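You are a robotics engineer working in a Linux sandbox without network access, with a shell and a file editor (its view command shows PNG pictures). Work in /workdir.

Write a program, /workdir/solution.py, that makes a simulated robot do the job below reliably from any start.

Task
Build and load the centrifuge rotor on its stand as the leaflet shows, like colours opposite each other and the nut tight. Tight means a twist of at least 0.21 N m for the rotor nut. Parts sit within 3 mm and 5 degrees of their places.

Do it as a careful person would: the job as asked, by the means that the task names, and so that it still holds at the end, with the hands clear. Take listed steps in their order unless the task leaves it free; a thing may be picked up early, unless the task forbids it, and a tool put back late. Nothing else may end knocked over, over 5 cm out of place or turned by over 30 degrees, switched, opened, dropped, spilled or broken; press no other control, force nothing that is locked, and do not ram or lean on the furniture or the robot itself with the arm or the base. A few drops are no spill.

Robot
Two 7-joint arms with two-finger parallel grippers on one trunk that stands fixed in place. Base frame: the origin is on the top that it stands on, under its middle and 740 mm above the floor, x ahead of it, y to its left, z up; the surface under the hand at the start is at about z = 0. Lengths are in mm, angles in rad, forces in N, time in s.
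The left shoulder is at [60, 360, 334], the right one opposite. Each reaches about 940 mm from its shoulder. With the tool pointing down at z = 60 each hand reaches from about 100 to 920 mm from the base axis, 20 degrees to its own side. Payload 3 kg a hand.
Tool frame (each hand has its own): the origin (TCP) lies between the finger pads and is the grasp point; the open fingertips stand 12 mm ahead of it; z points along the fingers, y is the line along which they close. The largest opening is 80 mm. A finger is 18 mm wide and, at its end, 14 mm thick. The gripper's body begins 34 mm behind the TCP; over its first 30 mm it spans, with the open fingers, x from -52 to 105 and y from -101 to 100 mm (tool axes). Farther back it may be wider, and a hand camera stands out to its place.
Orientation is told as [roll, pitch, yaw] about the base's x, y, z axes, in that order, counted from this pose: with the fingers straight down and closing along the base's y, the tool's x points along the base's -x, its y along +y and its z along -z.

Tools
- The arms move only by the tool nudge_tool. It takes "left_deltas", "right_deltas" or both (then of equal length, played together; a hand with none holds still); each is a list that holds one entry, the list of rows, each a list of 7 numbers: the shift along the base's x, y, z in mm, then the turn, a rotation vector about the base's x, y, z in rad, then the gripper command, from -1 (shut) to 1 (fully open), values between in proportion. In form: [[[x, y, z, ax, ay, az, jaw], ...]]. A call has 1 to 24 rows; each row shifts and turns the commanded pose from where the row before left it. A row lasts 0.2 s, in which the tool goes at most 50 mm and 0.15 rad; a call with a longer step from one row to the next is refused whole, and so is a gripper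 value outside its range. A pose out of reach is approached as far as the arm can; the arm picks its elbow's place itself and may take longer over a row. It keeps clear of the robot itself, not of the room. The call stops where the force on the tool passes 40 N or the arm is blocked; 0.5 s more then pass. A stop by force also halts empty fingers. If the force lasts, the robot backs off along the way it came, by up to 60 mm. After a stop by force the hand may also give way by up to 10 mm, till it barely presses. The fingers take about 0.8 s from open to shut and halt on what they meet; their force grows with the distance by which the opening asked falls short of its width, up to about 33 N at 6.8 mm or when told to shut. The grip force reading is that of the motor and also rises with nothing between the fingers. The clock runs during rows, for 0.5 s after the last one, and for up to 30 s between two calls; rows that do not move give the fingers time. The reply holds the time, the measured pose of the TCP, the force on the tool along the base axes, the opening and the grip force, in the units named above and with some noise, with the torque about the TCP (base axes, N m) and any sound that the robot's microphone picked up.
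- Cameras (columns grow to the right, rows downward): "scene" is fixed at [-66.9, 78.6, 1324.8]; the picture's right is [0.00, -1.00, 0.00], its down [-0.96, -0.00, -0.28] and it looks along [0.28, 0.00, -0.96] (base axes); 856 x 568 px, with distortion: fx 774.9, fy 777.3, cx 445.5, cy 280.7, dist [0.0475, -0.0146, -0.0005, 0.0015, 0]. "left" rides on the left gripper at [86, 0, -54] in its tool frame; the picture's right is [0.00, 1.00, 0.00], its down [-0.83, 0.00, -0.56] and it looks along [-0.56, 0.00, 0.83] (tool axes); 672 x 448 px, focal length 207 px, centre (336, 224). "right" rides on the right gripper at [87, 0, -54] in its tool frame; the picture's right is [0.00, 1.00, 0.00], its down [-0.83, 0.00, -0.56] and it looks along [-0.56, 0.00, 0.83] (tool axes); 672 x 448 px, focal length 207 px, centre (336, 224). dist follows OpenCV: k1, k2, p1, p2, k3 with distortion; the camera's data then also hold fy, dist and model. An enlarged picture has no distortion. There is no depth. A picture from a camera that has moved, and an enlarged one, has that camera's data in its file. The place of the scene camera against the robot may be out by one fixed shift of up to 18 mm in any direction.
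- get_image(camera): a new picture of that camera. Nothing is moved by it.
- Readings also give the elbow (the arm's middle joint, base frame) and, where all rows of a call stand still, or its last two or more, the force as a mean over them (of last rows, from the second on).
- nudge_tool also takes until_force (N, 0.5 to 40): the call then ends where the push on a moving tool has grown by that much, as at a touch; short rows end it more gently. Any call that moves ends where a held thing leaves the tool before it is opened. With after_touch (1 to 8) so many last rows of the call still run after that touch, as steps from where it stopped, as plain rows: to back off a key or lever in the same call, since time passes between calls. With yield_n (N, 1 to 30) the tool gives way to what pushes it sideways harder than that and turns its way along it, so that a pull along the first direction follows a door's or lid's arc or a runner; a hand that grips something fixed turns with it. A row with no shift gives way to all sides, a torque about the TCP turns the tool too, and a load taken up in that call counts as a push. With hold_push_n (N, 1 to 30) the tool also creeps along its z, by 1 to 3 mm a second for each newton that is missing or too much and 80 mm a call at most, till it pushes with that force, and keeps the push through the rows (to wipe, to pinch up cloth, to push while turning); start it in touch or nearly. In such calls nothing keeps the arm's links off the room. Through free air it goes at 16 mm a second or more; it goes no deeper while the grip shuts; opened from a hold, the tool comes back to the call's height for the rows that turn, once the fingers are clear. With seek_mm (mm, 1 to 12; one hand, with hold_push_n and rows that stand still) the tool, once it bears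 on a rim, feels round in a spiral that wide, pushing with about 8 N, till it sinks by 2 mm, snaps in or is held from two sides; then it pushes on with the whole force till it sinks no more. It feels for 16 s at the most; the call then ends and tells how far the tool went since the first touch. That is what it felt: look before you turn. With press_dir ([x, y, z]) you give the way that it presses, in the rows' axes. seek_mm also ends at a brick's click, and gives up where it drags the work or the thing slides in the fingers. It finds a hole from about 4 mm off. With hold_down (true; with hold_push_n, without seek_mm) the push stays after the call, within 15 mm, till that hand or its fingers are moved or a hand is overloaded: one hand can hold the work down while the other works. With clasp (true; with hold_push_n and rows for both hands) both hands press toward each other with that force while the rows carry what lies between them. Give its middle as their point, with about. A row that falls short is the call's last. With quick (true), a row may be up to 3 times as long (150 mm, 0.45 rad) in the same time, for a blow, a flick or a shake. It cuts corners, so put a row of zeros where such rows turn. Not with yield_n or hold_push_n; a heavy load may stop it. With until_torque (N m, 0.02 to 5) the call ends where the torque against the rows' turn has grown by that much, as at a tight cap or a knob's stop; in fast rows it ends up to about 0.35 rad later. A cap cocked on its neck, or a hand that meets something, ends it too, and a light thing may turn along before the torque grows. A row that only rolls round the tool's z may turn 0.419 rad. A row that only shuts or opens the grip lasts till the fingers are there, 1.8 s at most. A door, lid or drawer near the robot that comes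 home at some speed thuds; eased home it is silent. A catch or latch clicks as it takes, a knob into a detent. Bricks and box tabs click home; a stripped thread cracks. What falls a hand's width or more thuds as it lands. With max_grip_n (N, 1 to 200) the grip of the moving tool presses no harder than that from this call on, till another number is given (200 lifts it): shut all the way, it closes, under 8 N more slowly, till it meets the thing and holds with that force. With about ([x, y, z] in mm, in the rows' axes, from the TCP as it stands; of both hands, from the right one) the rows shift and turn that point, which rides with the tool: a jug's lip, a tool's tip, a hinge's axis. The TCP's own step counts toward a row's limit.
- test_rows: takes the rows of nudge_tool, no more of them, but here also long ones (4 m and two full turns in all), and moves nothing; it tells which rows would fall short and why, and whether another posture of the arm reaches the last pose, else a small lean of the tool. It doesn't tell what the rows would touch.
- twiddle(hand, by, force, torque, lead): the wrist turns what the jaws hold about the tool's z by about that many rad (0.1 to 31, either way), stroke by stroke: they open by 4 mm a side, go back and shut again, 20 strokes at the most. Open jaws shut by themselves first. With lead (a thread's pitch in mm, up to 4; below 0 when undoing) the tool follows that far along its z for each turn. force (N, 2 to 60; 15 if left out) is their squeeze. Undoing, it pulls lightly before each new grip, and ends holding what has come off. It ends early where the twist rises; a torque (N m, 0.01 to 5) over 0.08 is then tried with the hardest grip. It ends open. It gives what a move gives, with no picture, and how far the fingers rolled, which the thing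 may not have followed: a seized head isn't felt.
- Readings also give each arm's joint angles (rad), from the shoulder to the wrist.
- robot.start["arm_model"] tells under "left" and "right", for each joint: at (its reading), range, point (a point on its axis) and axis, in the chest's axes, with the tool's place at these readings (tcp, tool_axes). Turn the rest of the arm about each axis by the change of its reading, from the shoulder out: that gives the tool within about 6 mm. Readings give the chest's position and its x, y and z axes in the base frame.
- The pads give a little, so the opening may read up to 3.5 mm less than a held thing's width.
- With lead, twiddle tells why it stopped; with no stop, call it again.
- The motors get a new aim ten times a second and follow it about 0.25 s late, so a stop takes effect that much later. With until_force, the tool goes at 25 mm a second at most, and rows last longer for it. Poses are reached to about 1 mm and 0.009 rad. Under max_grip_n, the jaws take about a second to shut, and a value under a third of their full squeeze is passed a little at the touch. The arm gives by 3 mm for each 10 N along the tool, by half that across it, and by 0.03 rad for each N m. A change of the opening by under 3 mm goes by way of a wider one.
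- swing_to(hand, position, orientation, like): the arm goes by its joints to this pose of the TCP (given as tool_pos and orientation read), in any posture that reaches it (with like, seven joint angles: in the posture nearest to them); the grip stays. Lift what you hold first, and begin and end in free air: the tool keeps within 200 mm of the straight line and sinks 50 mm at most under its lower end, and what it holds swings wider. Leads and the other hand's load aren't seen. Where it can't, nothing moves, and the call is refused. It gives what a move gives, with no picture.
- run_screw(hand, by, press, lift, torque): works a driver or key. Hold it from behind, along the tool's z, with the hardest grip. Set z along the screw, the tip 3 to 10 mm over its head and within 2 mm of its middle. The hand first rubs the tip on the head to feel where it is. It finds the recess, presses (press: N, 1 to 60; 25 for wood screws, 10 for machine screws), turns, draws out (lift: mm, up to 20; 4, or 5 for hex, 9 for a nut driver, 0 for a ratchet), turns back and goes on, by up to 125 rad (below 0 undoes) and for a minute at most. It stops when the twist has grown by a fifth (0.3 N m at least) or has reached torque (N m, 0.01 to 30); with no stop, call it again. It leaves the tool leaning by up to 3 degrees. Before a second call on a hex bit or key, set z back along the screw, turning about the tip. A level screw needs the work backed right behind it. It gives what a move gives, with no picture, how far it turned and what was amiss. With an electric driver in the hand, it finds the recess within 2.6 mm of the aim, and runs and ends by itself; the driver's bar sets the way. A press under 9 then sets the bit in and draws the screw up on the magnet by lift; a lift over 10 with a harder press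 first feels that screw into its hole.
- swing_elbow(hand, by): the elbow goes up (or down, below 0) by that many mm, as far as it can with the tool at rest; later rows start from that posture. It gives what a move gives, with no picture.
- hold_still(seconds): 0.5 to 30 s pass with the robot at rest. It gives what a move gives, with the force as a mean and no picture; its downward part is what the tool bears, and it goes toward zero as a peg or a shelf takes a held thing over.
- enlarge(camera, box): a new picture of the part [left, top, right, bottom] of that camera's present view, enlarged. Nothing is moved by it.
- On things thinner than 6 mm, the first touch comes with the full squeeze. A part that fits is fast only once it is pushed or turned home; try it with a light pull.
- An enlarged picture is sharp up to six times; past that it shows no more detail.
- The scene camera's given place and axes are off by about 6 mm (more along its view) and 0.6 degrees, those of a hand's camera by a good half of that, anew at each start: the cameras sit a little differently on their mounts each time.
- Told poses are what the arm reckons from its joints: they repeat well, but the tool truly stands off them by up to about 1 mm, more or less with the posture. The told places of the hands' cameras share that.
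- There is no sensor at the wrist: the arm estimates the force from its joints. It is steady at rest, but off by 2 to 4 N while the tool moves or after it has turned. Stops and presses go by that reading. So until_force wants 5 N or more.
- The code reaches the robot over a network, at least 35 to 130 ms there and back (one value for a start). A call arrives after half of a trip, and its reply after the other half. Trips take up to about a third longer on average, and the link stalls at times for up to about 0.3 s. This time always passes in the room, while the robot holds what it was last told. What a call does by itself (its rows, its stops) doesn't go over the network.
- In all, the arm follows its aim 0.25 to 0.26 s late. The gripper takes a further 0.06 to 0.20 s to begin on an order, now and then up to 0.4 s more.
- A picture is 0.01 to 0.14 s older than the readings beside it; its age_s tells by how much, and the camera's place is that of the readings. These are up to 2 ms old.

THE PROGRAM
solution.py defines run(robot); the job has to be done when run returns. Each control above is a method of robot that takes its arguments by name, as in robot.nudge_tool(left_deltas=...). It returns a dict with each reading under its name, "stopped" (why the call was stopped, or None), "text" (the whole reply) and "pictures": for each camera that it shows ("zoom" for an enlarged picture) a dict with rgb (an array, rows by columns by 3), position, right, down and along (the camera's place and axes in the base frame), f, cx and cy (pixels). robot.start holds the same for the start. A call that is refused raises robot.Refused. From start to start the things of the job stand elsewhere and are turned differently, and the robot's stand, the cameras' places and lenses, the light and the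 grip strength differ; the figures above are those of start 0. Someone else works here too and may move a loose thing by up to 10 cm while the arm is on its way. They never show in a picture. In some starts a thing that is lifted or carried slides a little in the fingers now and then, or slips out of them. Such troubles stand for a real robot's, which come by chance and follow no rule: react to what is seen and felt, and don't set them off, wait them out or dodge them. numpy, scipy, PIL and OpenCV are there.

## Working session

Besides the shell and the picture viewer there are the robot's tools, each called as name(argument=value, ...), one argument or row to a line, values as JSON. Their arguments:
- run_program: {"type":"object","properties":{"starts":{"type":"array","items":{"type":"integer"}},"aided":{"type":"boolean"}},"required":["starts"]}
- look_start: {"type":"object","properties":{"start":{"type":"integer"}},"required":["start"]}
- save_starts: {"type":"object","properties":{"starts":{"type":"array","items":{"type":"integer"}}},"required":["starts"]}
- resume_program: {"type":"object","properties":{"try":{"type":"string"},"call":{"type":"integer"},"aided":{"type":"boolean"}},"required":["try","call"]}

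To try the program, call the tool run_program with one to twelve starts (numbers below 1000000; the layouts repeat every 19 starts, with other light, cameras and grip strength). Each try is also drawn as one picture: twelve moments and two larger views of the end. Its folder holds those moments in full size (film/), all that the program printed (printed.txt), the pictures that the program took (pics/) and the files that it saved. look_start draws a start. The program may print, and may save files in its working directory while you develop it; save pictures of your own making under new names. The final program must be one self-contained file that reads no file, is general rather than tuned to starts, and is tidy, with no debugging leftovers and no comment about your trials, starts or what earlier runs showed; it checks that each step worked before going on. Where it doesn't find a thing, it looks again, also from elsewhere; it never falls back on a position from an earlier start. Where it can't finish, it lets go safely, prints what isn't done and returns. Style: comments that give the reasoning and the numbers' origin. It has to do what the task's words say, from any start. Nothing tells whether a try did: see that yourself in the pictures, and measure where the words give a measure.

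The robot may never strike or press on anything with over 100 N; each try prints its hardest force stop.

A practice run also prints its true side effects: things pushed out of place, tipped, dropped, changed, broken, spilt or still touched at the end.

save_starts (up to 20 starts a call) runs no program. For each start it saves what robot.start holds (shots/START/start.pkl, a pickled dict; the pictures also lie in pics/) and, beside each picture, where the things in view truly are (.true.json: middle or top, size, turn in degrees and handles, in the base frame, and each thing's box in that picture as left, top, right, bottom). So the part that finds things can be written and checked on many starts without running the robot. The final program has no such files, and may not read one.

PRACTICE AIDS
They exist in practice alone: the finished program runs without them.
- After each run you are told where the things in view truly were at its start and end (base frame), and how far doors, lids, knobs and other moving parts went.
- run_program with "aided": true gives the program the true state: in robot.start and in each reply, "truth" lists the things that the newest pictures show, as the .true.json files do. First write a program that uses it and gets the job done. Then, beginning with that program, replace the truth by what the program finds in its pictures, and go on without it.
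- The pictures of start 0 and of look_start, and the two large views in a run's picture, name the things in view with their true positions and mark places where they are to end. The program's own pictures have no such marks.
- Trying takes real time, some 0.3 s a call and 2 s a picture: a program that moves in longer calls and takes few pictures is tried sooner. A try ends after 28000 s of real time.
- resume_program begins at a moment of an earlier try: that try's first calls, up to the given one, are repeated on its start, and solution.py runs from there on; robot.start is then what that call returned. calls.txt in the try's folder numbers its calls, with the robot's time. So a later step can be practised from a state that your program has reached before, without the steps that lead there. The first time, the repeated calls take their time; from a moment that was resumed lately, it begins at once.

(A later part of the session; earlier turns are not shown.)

```bash
cd /workdir && sed -n 300,600p src/70_job.py; cat dev/90_debug.py dev/95_drop.py res.sh
```

```text
                    hand.move(hand.position + draw, step=5)
                hand.move(hand.position + lift(part) * UP, step=12)
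                return hand
            self.bench.missed.append(part.top)
        raise Setback("no such part is to be seen where a hand can get at it")

    # ---- placing

    def plan_put(self, hand, place, yaws, rise, without, axes=np.eye(3)):
        """The best way to a place for the held part, from `rise` above it, among these turns of it; or None."""
        positions, tools = hand.pose_for(place, turn(np.outer(yaws, UP)) @ axes)
        extra = 4 * worry(hand_room(self.bench, opening_for(hand.held.kind), positions, tools, without, rise), 2, 15)
        extra += self.shyness(positions, tools)
        return choose([hand], np.stack([positions + rise * UP, positions], 1), tools, extra, self.bench, self.rng)

    def check_grip(self, hand, trusted):
        """Measure how the held part sits: it may have slid down between the pads, or swung about their line.

        One picture tells depth only to 2 mm or so, which is worse than a trusted grip is known
        beforehand. So a mere slide is the reading of choice, unless a free fit is much more alike.
        """
        hand.rest()
        y, load = hand.axes[:, 1], hand.load()
        others, sunk = [hand.fingers(), *self.bench.screens(load)], Part(load.kind, load.position - 2 * UP, load.axes)
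        for play in (1, 3):
            view = hand.zoom(load.corners(), 8 * play)
            slid, slid_like = fit(sunk, view, shifts(3.5 * UP), others, fine=shifts(y) + spin(load, 0.03))
            freedoms = shifts(3 * play * np.cross(y, UP), y, 5 * play * UP) + turns(0.1 * play * y)
            free, free_like = fit(load, view, freedoms, others, fine=spin(load, 0.03))
            if trusted and slid_like > max(LIKE, free_like - 0.2):
                return hand.take(slid)
            if free_like > LIKE:
                return hand.take(free)
        hand.unsure = True
        raise Setback(f"the {load.kind.name} is not in the fingers as it was")

    def lower(self, hand, height, pace):
        """Slide the held part down till the tool is at this height. Tells whether it got there.

        An edge that catches is tried once more, slowly, before the hand feels round for the hole.
        """
        for attempt in range(3):
            if attempt == 2:
                self.seek(hand)
            hand.glide(hand.position + (height - 1 - hand.position[2]) * UP, step=1.5 if attempt else pace,
                       until_force=10)
            if hand.position[2] < height + 2:
                return True
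        return False

    def perch(self, hand, height):
        """Set the nut over the spindle's pointed end, which it meets with the tool at this height."""
        hand.glide(hand.position + (height - 2.5 - hand.position[2]) * UP, step=2, until_force=8)
        if hand.position[2] > height - 1:
            self.seek(hand)
        return hand.position[2] <= height - 1

    def seek(self, hand):
        hand.rows(np.zeros((2, 6)), hold_push_n=10, seek_mm=3, press_dir=[0, 0, -1])

    def insert(self, hand, step):
        """Bring the held part into its seat, the nut onto the first turn of its thread.

        Returns False, with nothing moved, if this grip doesn't allow that.
        """
        kind, host = step.kind, step.host
        yaws = host.yaw + YAWS[::6 if kind.square else 1]
        if kind is NUT:  # the wrist needs room for a whole stroke, to have the nut on before the jaws first open
            seeds = hand.chain.plain(*hand.pose_for(step.part.position, turn(np.outer(yaws, UP))))
            yaws = yaws[hand.chain.roll_left(seeds) > STROKE + ROLL_SPARE]
        way = self.plan_put(hand, step.part.position, yaws, step.entry + 18, [host])
        if way is None or self.rough or kind in (WASHER, NUT) and lean(-hand.held.axes[:, 2]) > 0.05:
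            return False
        step.tries += 1
        self.go(hand, way.postures[0])
        for attempt in range(3):
            self.check_grip(hand, trusted=attempt == 0 and not self.source.lying)
            seen = self.examine(hand, host, shifts(4 * X, 4 * Y), shifts(1.5 * UP) + spin(host, 0.03))
            if seen is None:
                raise Setback(f"the {host.kind.name} is not in its place")
            if kind is TUBE:  # its tip finds the bore by itself, and so it pulls adapter and bucket to the middle
                seen = host
            position, tool = hand.pose_for(seen.at(step.seat), turn((yaws[way.number] + seen.yaw - host.yaw) * UP))
            for height in step.entry + np.array([10, 6, 3] if kind in (YOKE, WASHER, NUT) else [10, 4]):
                hand.move(position + height * UP, tool)  # each stage makes up for what the last one missed
            if kind is NUT:
                arrived = self.perch(hand, position[2] + step.entry)
            else:
                arrived = self.lower(hand, position[2], 2.5 if step.entry < 20 else 5)
            if arrived:
                return True
            hand.move(hand.position + (position[2] + step.entry + 18 - hand.position[2]) * UP, step=8)
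        raise Setback(f"the {kind.name} does not go in")

    def stroke(self, hand, angle, torque, **options):
        """Grip the nut, turn it down its thread and open again.

        Tells whether the twist grew by `torque` within a radian: a nut that goes further was still loose.
        """
        hand.shut_on(NUT)
        angle, before = min(angle, hand.chain.roll_left(hand.q) - ROLL_SPARE), hand.axes
        row = np.array([0, 0, -LEAD / (2 * np.pi), 0, 0, -1]) * angle / 24
        stopped = hand.rows([row] * 24, until_torque=torque, **options)["stopped"]
        hand.jaws(opening_for(NUT))
        return "torque" in (stopped or "") and length(turn_between(before, hand.axes)) < 1

    def tighten(self, hand, seated):
        """Run the nut down and pull it tight. The hand comes holding it on the thread, and ends open.

        The twist is reckoned from the joints and may jump for a moment, and a weak grip slips before
        TIGHT. So the last millimetre, under two strokes of thread, gets four strokes or two that stop at once.
        """
        nut, hand.held, owed = hand.load(), None, 4
        yaw = bearing(hand.axes[:, 1]) - np.pi / 2
        wound_back = tool_axes(yaw + STROKE + ROLL_SPARE - hand.chain.roll_left(hand.q))
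        for _ in range(30):  # twice the strokes that the 8 mm of thread take
            height = nut.position[2] - seated.position[2]
            push = {"hold_push_n": 5} if height > 6 else {}  # helps the first turn to take
            felt = self.stroke(hand, STROKE, TIGHT, **push)
            seen = self.examine(hand, nut, shifts(2 * X, 2 * Y, 3 * UP))
            if seen is None:
                raise Setback("the nut is not on its thread")
            nut = Part(NUT, [*seated.position[:2], seen.position[2]])
            hand.move(nut.at(NUT.hold * UP), wound_back)
            if nut.position[2] < seated.position[2] + 1:
                owed -= 2 if felt else 1
            if owed <= 0:
                break
        else:
            raise Setback("the nut does not run down")
        if not any(self.stroke(hand, 0.8, torque) for torque in PROOFS):
            raise Setback("the nut does not come tight")

    def let_go(self, hand, kind):
        hand.held = None
        hand.jaws(opening_for(kind))
        hand.move(hand.position + 30 * UP, step=12)

    def roomy_places(self, reach):
        """Up to three points on the bench that both hands reach with ease, with this much room around."""
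        ground = grid((230, -330), (450, 330))[::3, ::3]
        room = self.bench.gap(ground[..., None, :] + np.outer([10, 50, 90], UP), np.zeros(3), table=False)
        merit = np.where(room > reach + 15, np.minimum(room, 120) - 0.1 * np.abs(ground[..., 1]), -1)
        return [point for _, _, point in peaks(merit[None], ground, 0, 80, 3)]

    def put_down(self, hand):
        """Stand the held part on a roomy piece of the bench, or from a rough grip lay it ready for a proper one.

        Failing that it goes back as it was, and so does a tube, which can't stand by itself.
        """
        kind, source = hand.held.kind, self.source
        if self.rough:
            middle = source.at(kind.height / 2 * UP) * (1, 1, 0)
            laid = (source.moved(np.append(point - middle, yaw * UP), middle)
                    for point in self.roomy_places(kind.height / 2) for yaw in YAWS[::4])
            places = (part for part in laid if (pick := self.plan_pick(part, self.bench)) and pick.cost < ROUGH)
        else:
            places = [Part(kind, point) for point in self.roomy_places(kind.reach) if kind is not TUBE]
        for place in itertools.chain(places, [source]):
            yaws = np.zeros(1) if place.lying else YAWS
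            way = self.plan_put(hand, place.position, yaws, lift(place) + HOVER * hand.unsure, [], place.axes)
            if way:
                break
        else:
            raise Setback(f"there is nowhere to put the {kind.name}")
        self.go(hand, way.postures[0])
        if not place.lying:
            with contextlib.suppress(Setback):  # the touch makes up for a height that could not be measured
                self.check_grip(hand, trusted=False)
        if hand.held:
            place = Part(kind, place.position, turn(yaws[way.number] * UP) @ place.axes)
            position, tool = hand.pose_for(place.position, place.axes)
            hand.move(position + (lift(place) - 10) * UP, tool, step=10)
            hand.glide(position - 2 * UP, tool, step=4, until_force=6)
            self.bench.loose.append(place)
            self.let_go(hand, kind)

    # ---- the steps

    def make_room(self):
        """Move aside each part that the growing rotor would bar the hands from, before it does."""
        for part in list(self.bench.loose):
            if part.kind in (BUCKET, RED, GREEN) and length((part.position - self.bench.stand.position)[:2]) < 200:
                later = copy.copy(self.bench)
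                turn_of = max(i for i, step in enumerate(self.steps) if step.kind is part.kind)
                later.fitted = self.bench.fitted + [step.part for step in self.steps[:turn_of]]
                later.loose = [p for p in later.loose if any(step.kind is p.kind for step in self.steps[turn_of:])]
                then = self.plan_pick(part, later)
                if then is None or then.cost > 6:  # a steep grip in a tight spot
                    now = self.plan_pick(part, self.bench)
                    if now and (then is None or now.cost < then.cost - 2):
                        self.put_down(self.pick([part]))

    def fit_in(self, step):
        """Fetch the nearest part for a step and bring it to its seat, if need be with new grips. Returns the hand."""
        parts = sorted(self.bench.of(step.kind), key=lambda p: length(p.position - step.part.position))
        for _ in range(3):  # at the worst: into the open, onto its foot, into the seat
            hand = self.pick(parts)
            if self.insert(hand, step):
                return hand
            self.put_down(hand)
            parts = self.bench.of(step.kind)[-1:]
        raise Setback("no grip will do for the seat")

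    def do(self, step):
        seated, left = step.part, None
        if step.tries:  # an earlier try may have left its part in the seat, or caught just above it
            hand = self.hands[int(seated.position[1] < 0)]
            seen = [part for part in self.sightings(hand, step) if part]
            left = next((a for a, b in itertools.combinations(seen, 2) if length(a.top - b.top) < 2.5), None)
        if left and step.kind is NUT:
            way = self.plan_pick(left, self.bench)
            if way is None:
                raise Setback("the nut is out of reach")
            self.grip(left, way)
            hand = way.hand
        elif left and step.met_by(left):
            return
        else:
            self.bench.loose += [left] if left else []
            hand = self.fit_in(step)
        if step.kind is NUT:
            self.tighten(hand, seated)
        self.let_go(hand, step.kind)
        seen = self.examine(hand, seated, shifts(3 * X, 3 * Y, 6 * UP), spin(seated, 0.03))
        if not any(part and step.met_by(part) for part in itertools.chain([seen], self.sightings(hand, step))):
            raise Setback(f"the {step.kind.name} is not in its seat")

    def free_hands(self):
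        """Get clear of whatever the hands are at, and put down what they hold."""
        for hand in self.hands:
            if hand.held is None and hand.opening == 0:
                hand.jaws(max(hand.width + 2 * FINGER_GAP, 40))
            if hand.position[2] < 200:
                hand.glide(hand.position + (95 if hand.held else 60) * UP, step=10, until_force=15)
        for hand in self.hands:
            if hand.held:
                self.put_down(hand)

    def work(self, surveyed=False):
        """Take the steps in order. After a setback the hands are freed and the bench is surveyed anew."""
        tries = 0
        while self.steps and tries < TRIES:
            try:
                if not surveyed:
                    self.free_hands()
                    self.look_around()
                    self.make_room()
                    surveyed = True
                self.do(self.steps[0])
                self.bench.fitted.append(self.steps.pop(0).part)
                tries = 0
                if self.bench.fitted[-1].kind is NUT:
                    self.follow_rotor()
            except (Setback, self.robot.Refused) as trouble:
                print(f"Setback at the {self.steps[0].kind.name}: {trouble}.")
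                self.bench.mishaps.append(self.busy.position)
                self.failed.append(self.aim)
                tries, surveyed = tries + 1, False

    def withdraw(self):
        """End with empty hands, high over the bench."""
        for _ in range(3):
            try:
                self.free_hands()
                for hand in (self.busy, self.busy.other):
                    travel(hand, hand.chain.parked(hand.position), self.bench, self.rng)
                return
            except (Setback, self.robot.Refused) as trouble:
                print(f"Setback in drawing back: {trouble}.")


def run(robot):
    job = Job(robot)
    for hand in job.hands:  # up from the start, clear of the leaflet's top edge at 270 mm
        hand.glide(hand.position + max(330 - hand.position[2], 5) * UP, step=40)
    job.work()
    job.withdraw()
    if job.steps:
        print("Not done: " + ", ".join(step.kind.name for step in job.steps) + ".")
    else:
        print("The rotor is built and loaded, and its nut is tight.")


# ---------------- debugging layer (practice only) ----------------
import pickle as _pk, time as _tm, os as _os
_LOG=open('log.txt','a'); _ST={'n':0,'truth':{},'t':0,'last':{}}
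def _p(*a):
    print('[%.0f]'%_ST['t'],*[np.round(x,2).tolist() if isinstance(x,np.ndarray) else round(float(x),2) if isinstance(x,(float,np.floating)) else x for x in a],file=_LOG,flush=True)
_fit=fit
def fit(part,view,freedoms,others=(),pivot=None,fine=(),**k):
    r,l=_fit(part,view,freedoms,others,pivot,fine,**k)
    _ST['n']+=1; im=view.rgb[...,::-1].copy()
    for P,c in((part,(255,128,0)),(r,(0,255,255))):
        for u in view.project(P.at(P.outline(view,others)[0])): cv2.circle(im,(int(round(u[0])),int(round(u[1]))),0 if c[0] else 1,c,-1)
    cv2.putText(im,'%d %s %.2f'%(_ST['n'],part.kind.name,l),(6,20),0,.7,(0,255,0),2); cv2.imwrite('fit%03d.jpg'%_ST['n'],im)
    pl=lambda P:(P.kind.name,P.position,P.axes,[(b.low,b.high) for b in P.kind.solids] if P.kind.name=='screen' else 0)
    _pk.dump(dict(png=cv2.imencode('.jpg',view.rgb,[1,98])[1],eye=view.eye,axes=view.axes,f=view.f,centre=view.centre,part=pl(part),others=[pl(o) for o in others],freedoms=freedoms,fine=fine,pivot=pivot,res=pl(r),like=l),open('fit%03d.pkl'%_ST['n'],'wb'))
    if part.kind is not STAND or len(fine)!=3: _p('  fit',_ST['n'],part.kind.name,l,'top',r.top,'d',r.top-part.top,'turn',np.degrees(turn_between(part.axes,r.axes)))
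    return r,l
_read=Hand.read
def _rd(self,reply):
    _ST['t']=reply.get('time',0); self.force=np.array(reply[self.name+'_ft_force']); self.moment=np.array(reply[self.name+'_moment']); self.gf=reply[self.name+'_grasp_force']
    r=_read(self,reply)
    if reply.get('stopped') or 'sound' in str(reply.get('text','')).lower(): _p('  STOP',self.name,reply.get('stopped'),self.position,'F',self.force,'w',self.width,[l for l in reply['text'].split('\n') if 'sound' in l.lower() or 'hear' in l.lower()])
    return r
Hand.read=_rd
_glide=Hand.glide
def _gl(self,position,axes=None,step=20.0,**o):
    r=_glide(self,position,axes,step,**o)
    _p('  glide',self.name,'at',self.position,'miss',self.position-position,'rot',0 if axes is None else np.degrees(turn_between(axes,self.axes)),'F',self.force,'w',self.width)
    return r
Hand.glide=_gl
def _wrapm(cls,name,after=None):
    f=getattr(cls,name)
    def g(self,*a,**k):
        t=_tm.process_time(); r=f(self,*a,**k)
        _p(name,*(after(self,r,*a) if after else ()),'cpu',_tm.process_time()-t); return r
    setattr(cls,name,g)
_wrapm(Job,'look_around',lambda s,r:['mounts',[np.round(h.mount*[1,1,1,1000,1000,1000],1).tolist() for h in s.hands],[(p.kind.name[:5]+'_LY'*int(p.lying),*p.position[:2].round().astype(int).tolist()) for p in s.bench.loose],'stand',s.bench.stand.position])
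def _way(r):
    if not r: return ['NONE']
    ax=r.hand.chain.pose(r.postures[0])[1]
    return [r.hand.name,'yaw',np.degrees(bearing(ax[:,1])-np.pi/2),'lean',np.degrees(lean(-ax[:,2])),'cost',r.cost,r.postures[0]]
_wrapm(Job,'plan_pick',lambda s,r,part,b:[part.kind.name+(' LYING' if part.lying else '')+('' if b is s.bench else ' LATER'),part.position]+_way(r)+(['rough skew',np.degrees(grip_number(part,r.number).skew)] if r and grip_number(part,r.number).rough else []))
_survey=survey
def survey(views,bench,wanted):
    _pk.dump(dict(views=[dict(png=cv2.imencode('.jpg',v.rgb,[1,98])[1],eye=v.eye,axes=v.axes,f=v.f,centre=v.centre,clear=np.packbits(v.clear)) for v in views],wanted={k.name:n for k,n in wanted.items()},
        fitted=[(p.kind.name,p.position,p.axes) for p in [bench.stand,*bench.fitted]],truth=dict(_ST['last'])),open('survey_%03d.pkl'%_CALLS[0],'wb'))
    return _survey(views,bench,wanted)
_reach=Job.reach
def _rc(self,hand,position,axes):
    t=_tm.process_time(); r=_reach(self,hand,position,axes)
    if not r or abs(hand.q[2])>0.35 or abs(hand.q[4])>0.35: _p('  NOTE reach',hand.name,position.round(),r,hand.q,'cpu',_tm.process_time()-t)
    return r
Job.reach=_rc
_wrapm(Job,'check_grip',lambda s,r,hand,*a:['held',hand.held.position,'tilt',np.degrees(lean(hand.held.axes[:,2]*[1,1,-1]))])
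_wrapm(Job,'calibrate',lambda s,r,hand,*a:[hand.name,r.position,np.degrees(r.yaw)])
_wrapm(Job,'plan_put',lambda s,r,hand,*a:['held',hand.held.position]+_way(r))
_route=route
def route(hand,goal,bench,rng):
    t=_tm.process_time(); r=_route(hand,goal,bench,rng)
    if len(r)>3 or _tm.process_time()-t>2: _p('  route',hand.name,len(r),'cpu',_tm.process_time()-t)
    return r
_wrapm(Job,'put_down',lambda s,r,hand:[s.bench.loose[-1].position])
_wrapm(Job,'stroke',lambda s,r,hand,a,t:[a,t,r,hand.q])
_rows=Hand.rows
def _rw(self,rows,**o):
    r=_rows(self,rows,**o)
    if 'until_torque' in o: _p('  roll',self.position,'F',self.force,'grip',self.gf,'w',self.width)
    return r
Hand.rows=_rw
_wrapm(Job,'lay_out',lambda s,r,st:['NOTE',st.position,np.degrees(st.yaw)])
_str=strangers
def strangers(view,bench,middle):
    r=_str(view,bench,middle)
    if r: _p('  strangers',[(p.kind.name,p.position.round().tolist()) for p in r]); cv2.imwrite('str%03d.jpg'%_ST['n'],view.rgb[...,::-1])
    return r
_do=Job.do
_CALLS=[0]
class _Count:
    def __init__(s,r): s.r=r; s.start=r.start; s.Refused=r.Refused
    def __getattr__(s,n):
        f=getattr(s.r,n)
        def g(**k):
            r=f(**k); _CALLS[0]+=1
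            T=r.get('truth') or []
            for t in (T.get('things',[]) if isinstance(T,dict) else T):
                if isinstance(t,dict) and any(w in t['name'] for w in ('rotor','tube','washer')):
                    key=(t['name'],*np.round(np.array(t['centre'])/6).tolist(),round(t.get('tilt',0)/5)); _ST['last'][key]=(_CALLS[0],t)
                    if t.get('tilt',0)>8 and t['centre'][2]<40 and key not in _ST['truth']: _p('  TRUTH tilted',t['name'],t['centre'],t['tilt'],t['yaw'])
                    _ST['truth'][key]=1
            return r
        return g
def _save(job,tag):
    import zlib
    c,job.bench.clutter=job.bench.clutter,None
    pl=lambda P:None if P is None else (P.kind.name,P.position,P.axes)
    _pk.dump(dict(stand=pl(job.bench.stand),loose=[pl(p) for p in job.bench.loose],steps=[1]*(13-len(job.steps))+[None]*len(job.steps),boxes=job.bench.boxes,walls=job.bench.walls,rack=job.bench.rack,
        mounts=[h.mount for h in job.hands],opening=[h.opening for h in job.hands],held=[pl(h.held) for h in job.hands],start=_ST['start']),open('state_%s.pkl'%tag,'wb'))
    job.bench.clutter=c
def _dodo(self,step,*a):
    _p('STEP',13-len(self.steps)+self.steps.index(step),step.kind.name,'call',_CALLS[0]); _save(self,'%03d'%_CALLS[0])
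    return _do(self,step,*a)
Job.do=_dodo
_RESUME=None
def _resume(robot):
    D=_pk.loads(_RESUME); now=robot.start; K={k.name:k for k in (STAND,YOKE,WASHER,NUT,BUCKET,RED,GREEN,TUBE)}
    mk=lambda t:None if t is None else Part(K[t[0]],t[1],t[2])
    _ST['start']=D['start']; robot.start=D['start']
    for p in robot.start['pictures'].values(): p['rgb']=np.zeros((*p['shape'],3),np.uint8)
    job=Job(robot); b=job.bench
    b.stand,b.loose,b.boxes,b.walls,b.rack=mk(D['stand']),[mk(t) for t in D['loose']],D['boxes'],D['walls'],D['rack']
    job.steps=leaflet(b.stand); job.rounds=1
    for t in D['steps']:
        if t: b.fitted.append(job.steps.pop(0).part)
    for p in robot.start['pictures'].values(): p['rgb']=None
    for h,m,o,t in zip(job.hands,D['mounts'],D['opening'],D['held']):
        h.mount,h.opening,h.held=m,o,mk(t); h.lens=dict(h.lens,rgb=np.zeros((*h.lens['shape'],3),np.uint8))
    for h in job.hands: h.rest()
    return job
_run=run
def run(robot):
    import builtins
    pr=builtins.print
    def both(*a,**k):
        if 'file' not in k: _p('PRINT',*a)
        pr(*a,**k)
    globals()['print']=both
    robot=_Count(robot)
    if _RESUME: return globals().get('_experiment',lambda j:(j.work(True),j.withdraw(),print('left',len(j.steps))))(_resume(robot))
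    _ST['start']={k:v for k,v in robot.start.items() if k!='truth'}
    _ST['start']['pictures']={k:dict(v,rgb=None,shape=v['rgb'].shape[:2]) for k,v in robot.start['pictures'].items()}
    _run(robot)

# ---- practice only: drop parts on purpose
_DR={'rng':None,'seen':set(),'carry':False}
def _let_slip(hand,rows):
    keep=hand.held; hand.held=None; hand.opening=min(hand.width+6,80); hand.rows(rows); hand.opening=0; hand.held=keep
    _p('DROPPED',keep.kind.name,hand.position); hand.rest(); raise Setback('dropped but still there?')
_pick0=Job.pick
def _pick(self,parts):
    if _DR['rng'] is None: _DR['rng']=np.random.default_rng(int(abs(self.robot.start['left_tool_pos'][0])*10))
    r=_DR['rng']; n=len(self.steps); hand=_pick0(self,parts)
    if n not in _DR['seen'] and hand.held.kind is self.steps[0].kind:
        _DR['seen'].add(n); u=r.random()/{NUT:1.6,TUBE:1.3,YOKE:.7}.get(hand.held.kind,1)
        if u<0.2: _let_slip(hand,[[*r.normal(0,4,2),8,*r.normal(0,.05,3)]]*3)
        _DR['carry']=u<0.45
    return hand
Job.pick=_pick
_go0=Job.go
def _go(self,hand,q):
    if _DR['carry'] and hand.held:
        _DR['carry']=False; r=_DR['rng']; a=hand.position.copy(); b=hand.chain.pose(q)[0]; swing=hand.swing; f=r.uniform(.05,.8); d=length((b-a)[:2])
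        def sw(goal,depth=0):
            s0,s1=(1-length((b-p)[:2])/d for p in (hand.position,hand.chain.pose(goal)[0]))
            if s1<=f or depth: return swing(goal,depth)
            del hand.swing; p1=hand.chain.pose(goal)[0]; t=np.clip((f-s0)/(s1-s0),.02,.9)
            hand.swing(hand.q+t*(goal-hand.q)); v=p1-hand.position; v=unit(v)*min(length(v)/3,r.uniform(15,45))
            _let_slip(hand,[[*v,*r.normal(0,.04,3)]]*3)
        hand.swing=sw
        try: return _go0(self,hand,q)
        finally: hand.__dict__.pop('swing',None)
    return _go0(self,hand,q)
Job.go=_go
#!/bin/sh
# res.sh state.pkl [experiment.py]
cd /workdir; python3 -c "
import base64,sys
open('/tmp/res.py','w').write('\nimport base64\n_RESUME=base64.b64decode(%r)\n'%base64.b64encode(open('$1','rb').read())+(open('$2').read() if '$2' else ''))"
./build.sh dbg /tmp/res.py
```

```bash
cd /workdir && ls runs | tail -20 && ls runs/049* | head -30 && cat dev/sumr.py && cat dev/off.py
```

```text
045_start104
045_start105
045_start106
045_start108
045_start113
045_start95
045_start96
045_start97
045_start98
046_start103
047_start103
048_start96
049_start1000
049_start1001
049_start1002
049_start1003
049_start1004
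049_start1005
049_start1006
049_start1007
runs/049_start1000:
calls.txt
film
film.png
fit001.jpg
fit001.pkl
fit002.jpg
fit002.pkl
fit003.jpg
fit003.pkl
fit004.jpg
fit004.pkl
fit005.jpg
fit005.pkl
fit006.jpg
fit006.pkl
fit007.jpg
fit007.pkl
fit008.jpg
fit008.pkl
fit009.jpg
fit009.pkl
fit010.jpg
fit010.pkl
fit011.jpg
fit011.pkl
fit012.jpg
fit012.pkl
fit013.jpg
fit013.pkl
import sys,re
for d in sys.argv[1:]:
    print('==',d); L=open(d+'/log.txt').read().split('\n'); line=''
    for l in L:
        t=l.split(' ')[0]
        if 'STEP' in l: print(line) if line else 0; line=t+' '+' '.join(l.split()[2:-2])[:9].ljust(9)+' c'+l.split()[-1]
        elif 'plan_pick' in l:
            m=re.search(r'(left|right) yaw (\S+) lean (\S+)',l); line+=' %s%s/%s'%(m.group(1)[0],m.group(2)[:-2],m.group(3)[:-2]) if m else ' NONE'
        elif 'plan_put' in l: h=eval(re.search(r'held (\[.*?\])',l).group(1))
        elif 'check_grip' in l:
            g=eval(re.search(r'held (\[.*?\])',l).group(1)); line+=' grip(%.1f %.1f t%s)'%(g[0]-h[0],g[2]-h[2],re.search(r'tilt (\S+)',l).group(1)[:4])
        elif ' fit ' in l:
            m=re.search(r'fit (\d+) (.*?) (\S+) top .*? d (\[.*?\])',l); line+=' %s:%s'%(m.group(1),m.group(3)[1:] if m.group(3)[0]=='0' else m.group(3)); last=m.group(4)
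        elif 'STOP' in l:
            line+=' <'+('touch' if 'changed by' in l else 'sank' if 'sank' in l else 'TQ'+re.search(r'row (\d+)',l).group(1) if 'torque grew' in l else l.split('STOP')[1][:90])+'>'
        elif ' roll ' in l and 'grip' not in line[-400:].split('<touch>')[-1]: line+=' grip'+l.split('grip')[1].split()[0]
        elif 'PRINT' in l: line+=' !!'+l.split('PRINT')[1][:110]
        elif 'put_down' in l or 'TRUTH' in l or 'route' in l or 'strangers' in l or 'NOTE' in l: line+=' {'+l.split(None,1)[1][:80].strip()+'}'
    print(line)
import sys,os,pickle,glob,numpy as np
os.chdir('/tmp')
src=''.join(open(f).read() for f in sorted(glob.glob('/workdir/src/*.py')))
exec(compile(src,'sol','exec'))
K={k.name:k for k in (STAND,YOKE,WASHER,NUT,BUCKET,RED,GREEN,TUBE)}
def load_job(path):
    D=pickle.load(open('/workdir/'+path,'rb'))
    class R: start=D['start']; Refused=KeyError
    for p in R.start['pictures'].values(): p['rgb']=np.zeros((*p['shape'],3),np.uint8)
    job=Job(R); b=job.bench; mk=lambda t:Part(K[t[0]],t[1],t[2])
    b.stand,b.loose,b.boxes,b.walls,b.rack=mk(D['stand']),[mk(t) for t in D['loose']],D['boxes'],D['walls'],D['rack']
    job.steps=leaflet(b.stand)
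    for t in D['steps']:
        if t: b.fitted.append(job.steps.pop(0).part)
    return job
def desc(r):
    if not r: return 'NONE'
    ax=r.hand.chain.pose(r.postures[0])[1]
    return '%s yaw %.0f lean %.0f camz %.2f cost %.1f q %s'%(r.hand.name,np.degrees(bearing(ax[:,1])-np.pi/2),np.degrees(lean(-ax[:,2])),ax[2,0],r.cost,r.postures[0].round(2))
def fake_grip(way,part):
    h=way.hand; pos,ax=grip_number(part,way.number)[:2]; h.position,h.axes,h.q=pos,ax,way.postures[1]; h.take(part); return h
def load_survey(path):
    D=pickle.load(open('/workdir/'+path,'rb')); views=[]
    for v in D['views']:
        rgb=cv2.imdecode(v['png'],1); ax=v['axes']
        o=Overview(dict(rgb=rgb,position=v['eye'],right=ax[:,0],down=ax[:,1],along=ax[:,2],f=v['f'],cx=v['centre'][0]+.5,cy=v['centre'][1]+.5),np.zeros(6),np.zeros((0,4)))
        o.clear=np.unpackbits(v['clear'])[:rgb.shape[0]*rgb.shape[1]].reshape(rgb.shape[:2])[:283].copy(); views.append(o)
    return D,views
def draw(view,parts,scale=2):
    im=cv2.resize(view.rgb[...,::-1],None,fx=scale,fy=scale,interpolation=cv2.INTER_CUBIC)
    for P in parts:
        for u in view.project(P.at(P.outline(view)[0])): cv2.circle(im,(int(round((u[0]+.5)*scale-.5)),int(round((u[1]+.5)*scale-.5))),0,(0,255,255),-1)
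    return im
def load_fit(path):
    D=pickle.load(open(path,'rb')); ax=D['axes']
    v=View(dict(rgb=cv2.imdecode(D['png'],1),position=D['eye'],right=ax[:,0],down=ax[:,1],along=ax[:,2],f=D['f'],cx=D['centre'][0]+.5,cy=D['centre'][1]+.5))
    mk=lambda t:Part(screen(*[Block(*b) for b in t[3]]) if t[0]=='screen' else K[t[0]],t[1],t[2])
    return D,v,mk(D['part']),[mk(t) for t in D['others']],mk(D['res'])
```

```bash
cd /workdir && python3 dev/sumr.py runs/049_start1004 runs/049_start1005 | cut -c1-1500
```

```text
== runs/049_start1004
 {NOTE reach left [235.0, 110.0, 300.0] True [0.48, -0.84, 0.46, 2.82, 0.38, 1.14,} {lay_out NOTE [315.53, 90.02, 0.0] 0.03 cpu 0.0} r60/0 l-120/0 l-60/0 r-150/0
[98] 0 yoke    c79 r75/0 13:.63 14:.46 15:.51 grip(0.0 -0.1 t0.0) 16:.55 17:.58
[148] 1 washer  c103 r-255/26 18:.69 !! Setback at the washer: the washer has slipped out of the fingers. 19:.59 l-120/0 r60/0 l-60/0 r-150/0
[221] 1 washer  c160 r-225/26 20:.73 21:.53 22:.71 grip(-1.8 1.2 t25.3) {put_down [230.0, 282.0, 0.0] cpu 1.82} r-225/0 23:.7 24:.41 25:.44 grip(0.0 -0.3 t0.17) 26:.6 27:.62
[313] 2 nut     c209 l-15/0 28:.77 !! Setback at the nut: the nut has slipped out of the fingers. 29:.59 l-120/0 l-60/0 r60/0 r-150/0
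[386] 2 nut     c266 l-60/0 30:.76 31:.7 32:.77 grip(-0.0 -0.8 t0.24) 33:.64 <touch> <TQ4> grip42.1 34:.75 35:.72 36:.8 37:.74 <TQ9> 38:.69 39:.75 40:.75 <TQ19> 41:.79 42:.74 <TQ16> 43:.69 <TQ16> 44:.71 <TQ12> 45:.75 46:.76 47:.74 <TQ15> 48:.75 <TQ14> 49:.76 <TQ17> 50:.68 <TQ18> 51:.84 52:.63
[693] 3 bucket  c390 l-120/0 53:.71 {TRUTH tilted rotor bucket [416.0, 249.0, 20.0] 86 19.0} !! Setback at the bucket: the bucket has slipped out of the fingers. 54:.6 r60/0 l-60/0 l-247./48 l-247./48 r-150/0
[760] 3 bucket  c442 l-247./48 55:.58 56:.64 57:.67 grip(-0.8 -0.4 t38.6) 58:.54 <touch> 59:.7
[828] 4 bucket  c469 l-60/0 60:.77 {TRUTH tilted rotor bucket [268.0, -159.0, 20.0] 86 0.0} !! Setback at the bucket: the bucket has slipped out of the fingers. 61:.55 r60/0 r-150/0
[895] 4 bucket  c524 62:.22 63:.16 64:.13 r60/0 65:.68 66:.58 67:.62 grip(-0.0 0.5 t0.42) 68:.63 69:.73
[962] 5 bucket  c562 l-103./0 70:.7 {route left 3 cpu 2.35} 71:.34 72:.57 grip(0.3 -3.1 t88.5) 73:.33 !! Setback at the bucket: the yoke is not in its place. 74:.62 75:.67 grip(-0.3 -1.0 t89.2) <touch> {put_down [230.0, 282.0, 0.0] cpu 2.26} 76:.61 r-135/0
[1056] 5 bucket  c634 77:.13 78:.16 79:.22 r-240/0 80:.73 81:.29 82:.64 grip(-3.5 2.8 t2.36) 83:.62 84:.65
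[1132] 6 bucket  c674 l-60/0 85:.78 86:.67 87:.68 grip(0.0 -0.2 t0.11) 88:.63 89:.79
[1162] 7 red ada c698 l-60/0 90:.81 91:.56 92:.66 grip(0.0 0.8 t0.37) 93:.69 94:.77
[1185] 8 red ada c718 l-30/37 95:.83 96:.53 97:.83 grip(-0.9 -0.1 t37.4) 98:.79 99:.84
[1213] 9 green a c741 r-135/0 {route right 4 cpu 1.07} 100:.77 {TRUTH tilted tube adapter [70.0, 134.0, 16.0] 84 50.0} !! Setback at the green adapter: the green adapter has slipped out of the fingers. 101:.62
[1296] 9 green a c803 r-118./13 102:.64 {TRUTH tilted tube adapter [70.0, 134.0, 18.0] 91 61.0} l-30./13 {route right 4 cpu 1.49} {TRUTH tilted tube adapter [229.0, -105.0, 18.0] 91 61.0} <touch> {TRUTH tilted tube adapter [231.0, -105.0, 16.0] 84 50.0} {TRUTH tilted tube adapter [232.0, -104.0, 16.0] 84 51.0} {put_down [249.78, -116.48, 13.8] cpu 2.14} l-30./13 103:.61 104:.74 105:.82 grip(-1.4 0.5 t71.4) 106:.86 107:.81
[1382] 10 green  c850 r-45/0 108:.77 {route right 3 cpu 3.03} 109:.59 110:.6 grip(0.0 -0.1 t0.26) 111:.65 112:.72
[1433] 11 tube   c883 l-75/0 113:.75 !! Setback at the tube: the tube has slipped out of the fingers. 114:.62
[1504] 11 tube   c939 l15/0 115:.77 116:.27 117:.77 grip(-6.9 0.5 t3.03) 118:.82 119:.86
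[1541] 12 tube   c961 l-15/0 120:.72 !! Setback at the tube: the tube has slipped out of the fingers. 121:.61
[1602] 12 tube   c1012 l-45/0 122:.49 123:.23 124:.47 grip(-16.5 1.6 t6.39) 125:.87 126:.85 127:.89 128:.76 129:.77 !! Setback at the tube: the tube is not in its seat. 130:.59
[1705] 12 tube   c1087 131:.89 132:.77 133:.79 r15/0 134:.72 135:.43 136:.6 grip(0.0 -0.3 t0.29) 137:.72 <touch> 138:.75 !! The rotor is built and loaded, and its nut is tight.
== runs/049_start1005
 {NOTE reach left [235.0, 110.0, 300.0] True [0.48, -0.84, 0.46, 2.82, 0.38, 1.14,} {lay_out NOTE [365.04, -10.42, 0.0] 0.05 cpu 0.0} l-15/0 l-75/0
[96] 0 yoke    c79 r60/0 13:.68 14:.56 15:.61 grip(0.0 0.4 t0.16) 16:.64 17:.65
[141] 1 washer  c102 l-60/0 18:.66 19:.41 20:.47 grip(0.0 0.5 t0.29) 21:.6 22:.67
[173] 2 nut     c127 r-180/26 23:.82 !! Setback at the nut: the nut has slipped out of the fingers. 24:.64 l-15/0 l-75/0
[266] 2 nut     c192 l-15/0 25:.73 26:.6 27:.75 grip(0.0 0.5 t0.33) 28:.6 <touch> grip24.6 29:.71 30:.74 31:.77 32:.72 33:.78 34:.76 35:.76 36:.75 37:.76 38:.76 39:.78 40:.74 <TQ17> 41:.8 <TQ9> 42:.76 {NOTE reach left [365.0, -10.0, 196.0] True [0.46, 0.01, 0.42, 2.45, -0.01, 0.68,} 43:.62
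[533] 3 bucket  c299 r-0/0 44:.79 45:.7 46:.72 grip(0.0 0.3 t0.16) 47:.72 <touch> 48:.79
[564] 4 bucket  c322 l-75/0 49:.6 50:.55 51:.56 grip(0.0 0.1 t0.32) 52:.61 <touch> 53:.67
[597] 5 bucket  c345 l-120/0 54:.64 55:.62 56:.62 grip(0.0 0.3 t0.26) 57:.58 <touch> 58:.64
[623] 6 bucket  c366 l-60/0 59:.71 60:.65 61:.67 grip(0.0 0.3 t0.17) 62:.59 63:.77
[650] 7 red ada c388 l-45/0 64:.71 65:.52 66:.54 grip(0.0 0.0 t0.26) 67:.65 68:.72
[675] 8 red ada c409 l-105/0 69:.72 70:.58 71:.61 grip(0.0 -0.3 t0.37) 72:.78 <touch> 73:.83
[704] 9 green a c433 r-15/0 74:.82 {TRUTH tilted tube adapter [487.0, -241.0, 16.0] 84 -48.0} !! Setback at the green adapter: the green adapter has slipped out of the fingers. 75:.65
[780] 9 green a c493 76:.23 77:.22 78:.2 r45./0 79:.66 <touch> {put_down [470.31, -257.69, 13.8] cpu 0.2} r43./0 80:.69 <touch> {put_down [470.3, -257.19, 13.8] cpu 0.2} r44./0 81:.72 <touch> {put_down [471.72, -257.37, 13.8] cpu 0.18} !! Setback at the green adapter: no grip will do for the seat. 82:.66
[907] 9 green a c583 83:.24 84:.23 85:.21 r63./0 86:.76 r-116./0 {TRUTH tilted tube adapter [248.0, 173.0, 16.0] 84 -28.0} <touch> {put_down [237.92, 153.47, 13.8] cpu 0.67} r63./37 87:.54 {TRUTH tilted tube adapter [249.0, 173.0, 16.0] 84 -28.0} 88:.44 89:.5 grip(-0.9 0.6 t45.7) 90:.68 91:.71
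[985] 10 green  c633 r-270/0 92:.81 {TRUTH tilted tube adapter [116.0, 72.0, 16.0] 84 113.0} !! Setback at the green adapter: the green adapter has slipped out of the fingers. 93:.65
[1068] 10 green  c695 r-161./0 94:.74 95:.65 96:.84 grip(-0.0 1.0 t83.7) 97:.73 98:.79
[1109] 11 tube   c717 r90/0 99:.84 {TRUTH tilted purple-capped tube [478.0, 198.0, 9.0] 88 -92.0} !! Setback at the tube: the tube has slipped out of the fingers. 100:.66
[1179] 11 tube   c775 101:.14 102:.16 103:.09 l-0./0 104:.87 r-182./0 {route left 5 cpu 2.43} {TRUTH tilted purple-capped tube [230.0, 166.0, 9.0] 88 -92.0} <touch> {put_down [170.08, 167.46, 7.75] cpu 3.56} r-182./0 105:.81 106:.61 107:.87 grip(-0.7 1.7 t87.6) 108:.18 !! Setback at the tube: the red adapter is not in its place. {put_down [169.84, 170.75, 7.75] cpu 0.47} 109:.66
[1335] 11 tube   c882 110:.17 111:.19 112:.09 r-181./13 113:.73 114:.57 115:1.04 grip(0.7 2.7 t73.9) 116:.88 <touch> 117:1.1
[1394] 12 tube   c919 l-15/0 118:.67 !! Setback at the tube: the tube has slipped out of the fingers. 119:.68
[1460] 12 tube   c974 l15/0 120:.33 !! Setback at the tube: things have been moved near the tube. {NOTE reach left [220.0, 159.0, 300.0] True [0.49, -1.05, 0.39, 2.93, 0.36, 1.24,} 121:.65
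[1530] 12 tube   c1022 l-45/0 122:.48 123:.28 124:.56 grip(10.0 1.0 t5.17) 125:.8 126:.78 !! The rotor is built and loaded, and its nut is tight.
```

```bash
cd /workdir && python3 dev/sumr.py runs/049_start1006 runs/049_start1003 | cut -c1-1500
```

```text
== runs/049_start1006
 {NOTE reach left [235.0, 110.0, 300.0] True [0.48, -0.84, 0.46, 2.82, 0.38, 1.13,} {lay_out NOTE [365.61, 90.25, 0.0] -0.08 cpu 0.0} l-45/0 r0/0
[100] 0 yoke    c80 r60/0 13:.71 !! Setback at the yoke: the yoke has slipped out of the fingers. 14:.75 l-45/0 r0/0
[194] 0 yoke    c138 r30/0 15:.72 16:.62 17:.64 grip(0.0 0.2 t0.21) 18:.67 19:.65
[246] 1 washer  c159 l15/0 20:.77 21:.54 22:.55 grip(0.0 0.3 t0.11) 23:.68 24:.76
[278] 2 nut     c183 r-210/0 25:.84 !! Setback at the nut: the nut has slipped out of the fingers. 26:.67 l-45/0 r0/0
[357] 2 nut     c244 27:.2 28:.27 29:.28 r-240/0 30:.81 31:.75 32:.77 grip(0.0 0.1 t0.42) 33:.68 34:.78 35:.74 36:.74 37:.78 38:.82 39:.79 40:.77 41:.79 42:.77 43:.79 44:.75 45:.79 <TQ23> 46:.81 <TQ2> 47:.78 <TQ3> 48:.8 49:.66
[638] 3 bucket  c372 r30/0 50:.72 51:.71 52:.71 grip(0.0 0.2 t0.17) 53:.68 54:.74
[663] 4 bucket  c391 l-45/0 55:.8 56:.63 57:.64 grip(0.0 -0.0 t0.33) 58:.71 <touch> 59:.8
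[695] 5 bucket  c414 r30/0 60:.78 {TRUTH tilted rotor bucket [441.0, -168.0, 21.0] 88 -151.0} {TRUTH tilted rotor bucket [441.0, -168.0, 20.0] 86 -154.0} !! Setback at the bucket: the bucket has slipped out of the fingers. 61:.68 r-0/0
[772] 5 bucket  c475 62:.15 63:.18 64:.22 l-57./13 65:.64 {TRUTH tilted rotor bucket [440.0, -167.0, 20.0] 86 -154.0} r-236./0 l-176./0 {TRUTH tilted rotor bucket [412.0, -106.0, 20.0] 86 -94.0} {TRUTH tilted rotor bucket [411.0, -100.0, 20.0] 86 -103.0} {put_down [367.67, -107.33, 17.09] cpu 1.64} l-176./0 66:.79 67:.49 68:.7 grip(-0.2 0.2 t86.0) 69:.21 !! Setback at the bucket: the yoke is not in its place. 70:.66 71:.7 grip(-0.3 -0.3 t86.0) <touch> {put_down [329.0, -123.0, 0.0] cpu 3.09} 72:.68 r-0/0
[925] 5 bucket  c572 73:.19 74:.17 75:.19 l-60/0 {strangers [('bucket', [323.0, -74.0, 0.0])]} !! Setback at the bucket: things have been moved near the bucket. 76:.67 r45/0 r0/0
[1016] 5 bucket  c629 77:.15 78:.18 79:.17 r45/0 80:.77 81:.66 82:.68 grip(0.0 -0.2 t0.44) 83:.65 <touch> 84:.8
[1083] 6 bucket  c666 l-60/0 85:.81 {TRUTH tilted rotor bucket [362.0, -11.0, 27.0] 74 -128.0} !! Setback at the bucket: the bucket has slipped out of the fingers. 86:.68 r-0/0
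[1153] 6 bucket  c723 87:.15 88:.2 89:.1 !! Setback at the bucket: no such part is to be seen where a hand can get at it. 90:.69 r22./26 r22./26 r0/0
[1241] 6 bucket  c777 91:.14 92:.22 93:.11 r22./26 94:.11 !! Setback at the bucket: things have been moved near the bucket. 95:.69 l-156./48 l-156./48 r0/0
[1349] 6 bucket  c844 96:.13 97:.2 98:.11 l-156./48 99:.07 !! Setback at the bucket: things have been moved near the bucket. {TRUTH tilted rotor bucket [364.0, -9.0, 27.0] 74 -122.0} <touch> {TRUTH tilted rotor bucket [369.0, -11.0, 27.0] 74 -108.0} 100:.65 {lay_out NOTE [368.5, 88.62, 0.0] 2.06 cpu 0.0} l-162/48 l-162/48 r-225/0
[1443] 6 bucket  c904 101:.18 102:.18 103:.13 l-162/48 104:.11 !! Setback at the bucket: things have been moved near the bucket. <touch> 105:.69 {lay_out NOTE [369.85, 87.7, 0.0] 2.91 cpu 0.0} r-225/0
[1543] 6 bucket  c965 106:.19 107:.25 108:.14 !! Setback at the bucket: no such part is to be seen where a hand can get at it. 109:.7 r-225/0
[1632] 6 bucket  c1019 110:.19 111:.26 112:.14 !! Setback at the bucket: no such part is to be seen where a hand can get at it. 113:.7 r-225/0
[1718] 6 bucket  c1073 114:.19 115:.26 116:.14 !! Setback at the bucket: no such part is to be seen where a hand can get at it. !! Not done: bucket, red adapter, red adapter, green adapter, green adapter, tube, tube.
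== runs/049_start1003
 {NOTE reach left [235.0, 110.0, 300.0] True [0.48, -0.84, 0.46, 2.82, 0.38, 1.13,} {lay_out NOTE [315.03, -9.82, 0.0] -0.02 cpu 0.0} l-30/0 l-75/0 l-180/0
[96] 0 yoke    c79 r60/0 13:.63 14:.5 15:.53 grip(0.0 0.1 t0.0) 16:.52 17:.54
[145] 1 washer  c103 r-135/26 18:.59 !! Setback at the washer: the washer has slipped out of the fingers. 19:.54 l-30/0 l-75/0 l-180/0
[232] 1 washer  c164 r60/0 20:.66 21:.36 22:.39 grip(0.0 -0.1 t0.16) 23:.56 24:.65
[279] 2 nut     c187 r-255/0 25:.79 {TRUTH tilted rotor nut [274.0, 155.0, 12.0] 36 -142.0} !! Setback at the nut: the nut has slipped out of the fingers. 26:.51 l-30/0 l-75/0 l-180/0
[358] 2 nut     c246 27:.2 28:.17 29:.21 r75/0 30:.76 31:.64 32:.71 grip(0.0 -0.2 t0.54) 33:.57 <touch> grip22.9 34:.7 <TQ23> 35:.72 36:.73 <TQ17> 37:.72 <TQ21> 38:.69 39:.72 <TQ20> 40:.71 <TQ24> 41:.75 <TQ17> 42:.74 <TQ23> 43:.73 <TQ23> 44:.74 <TQ19> 45:.75 <TQ23> 46:.72 47:.74 <TQ3> 48:.73 49:.54
[661] 3 bucket  c368 l-30/0 50:.78 51:.63 52:.68 grip(0.0 -0.1 t0.0) 53:.66 54:.8
[692] 4 bucket  c391 l-150/0 55:.7 !! Setback at the bucket: the bucket has slipped out of the fingers. 56:.53 l-75/0 l-180/0
[766] 4 bucket  c447 l-45/13 57:.65 58:.57 59:.76 grip(0.0 -0.1 t13.1) 60:.69 61:.75
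[821] 5 bucket  c474 r15/0 62:.7 {TRUTH tilted rotor bucket [395.0, -167.0, 20.0] 86 -29.0} !! Setback at the bucket: the bucket has slipped out of the fingers. 63:.57 r68./0 r68./0 l-75/0 l-180/0
[898] 5 bucket  c533 64:.17 65:.13 66:.18 r68./0 67:.63 {route right 5 cpu 2.2} 68:.6 69:.6 grip(-0.4 0.1 t85.8) 70:.45 71:.7
[965] 6 bucket  c567 l-180/13 72:.76 73:.7 74:.73 grip(0.1 0.3 t13.0) 75:.49 76:.78
[1006] 7 red ada c593 l-75/0 77:.78 {TRUTH tilted tube adapter [254.0, -101.0, 21.0] 69 158.0} {TRUTH tilted tube adapter [218.0, -192.0, 16.0] 84 -114.0} !! Setback at the red adapter: the red adapter has slipped out of the fingers. 78:.57 l-93./13 l-93./13 l-180/0
[1072] 7 red ada c649 79:.22 80:.21 81:.25 l-93./13 82:.56 {TRUTH tilted tube adapter [219.0, -192.0, 16.0] 88 -103.0} r-3./13 {TRUTH tilted tube adapter [231.0, 182.0, 16.0] 88 -102.0} <touch> {TRUTH tilted tube adapter [233.0, 182.0, 16.0] 84 -115.0} {put_down [252.84, 181.68, 13.8] cpu 1.49} r-3./13 {route left 4 cpu 2.64} {TRUTH tilted tube adapter [249.0, 187.0, 16.0] 84 -116.0} 83:.14 !! Setback at the red adapter: things have been moved near the red adapter. 84:.56 r-14./0 r-14./0 l-180/0
[1208] 7 red ada c733 85:.21 86:.23 87:.24 r-14./0 88:.69 89:.71 90:.72 grip(-0.5 -0.0 t83.9) 91:.68 92:.79
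[1276] 8 red ada c771 l-75/0 93:.82 94:.69 95:.69 grip(0.0 0.1 t0.16) 96:.82 <touch> 97:.86
[1306] 9 green a c795 l-180/0 98:.72 {TRUTH tilted tube adapter [136.0, -89.0, 16.0] 84 93.0} !! Setback at the green adapter: the green adapter has slipped out of the fingers. 99:.57
[1378] 9 green a c851 l24/13 100:.18 !! Setback at the green adapter: things have been moved near the green adapter. 101:.59 l-68./26 l-68./26
[1447] 9 green a c899 l-68./26 102:.65 {TRUTH tilted tube adapter [136.0, -89.0, 18.0] 91 109.0} r16./0 <touch> {put_down [251.93, 189.52, 13.8] cpu 1.76} r16./13 103:.62 104:.45 105:.82 grip(-1.3 0.7 t71.2) <touch> {put_down [356.0, -213.0, 0.0] cpu 3.12} l-45/0 106:.77 107:.7 108:.71 grip(0.0 -0.0 t0.29) 109:.79 <touch> 110:.84
[1562] 10 green  c969 l-105/0 111:.74 112:.64 113:.65 grip(0.0 0.2 t0.23) 114:.71 115:.83
[1586] 11 tube   c990 r60/0 116:.58 {TRUTH tilted purple-capped tube [340.0, 193.0, 12.0] 87 -74.0} {TRUTH tilted purple-capped tube [341.0, 193.0, 9.0] 88 -74.0} !! Setback at the tube: the tube has slipped out of the fingers. 117:.58
[1659] 11 tube   c1047 118:.17 119:.08 120:.13 l-164./48 121:.82 {route left 4 cpu 3.38} 122:.47 123:.66 grip(-4.0 2.6 t38.3) 124:.86 125:.67
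[1723] 12 tube   c1084 r60/0 126:.65 127:.85 128:.85 grip(0.0 0.3 t0.4) 129:.68 130:.72 !! The rotor is built and loaded, and its nut is tight.
```

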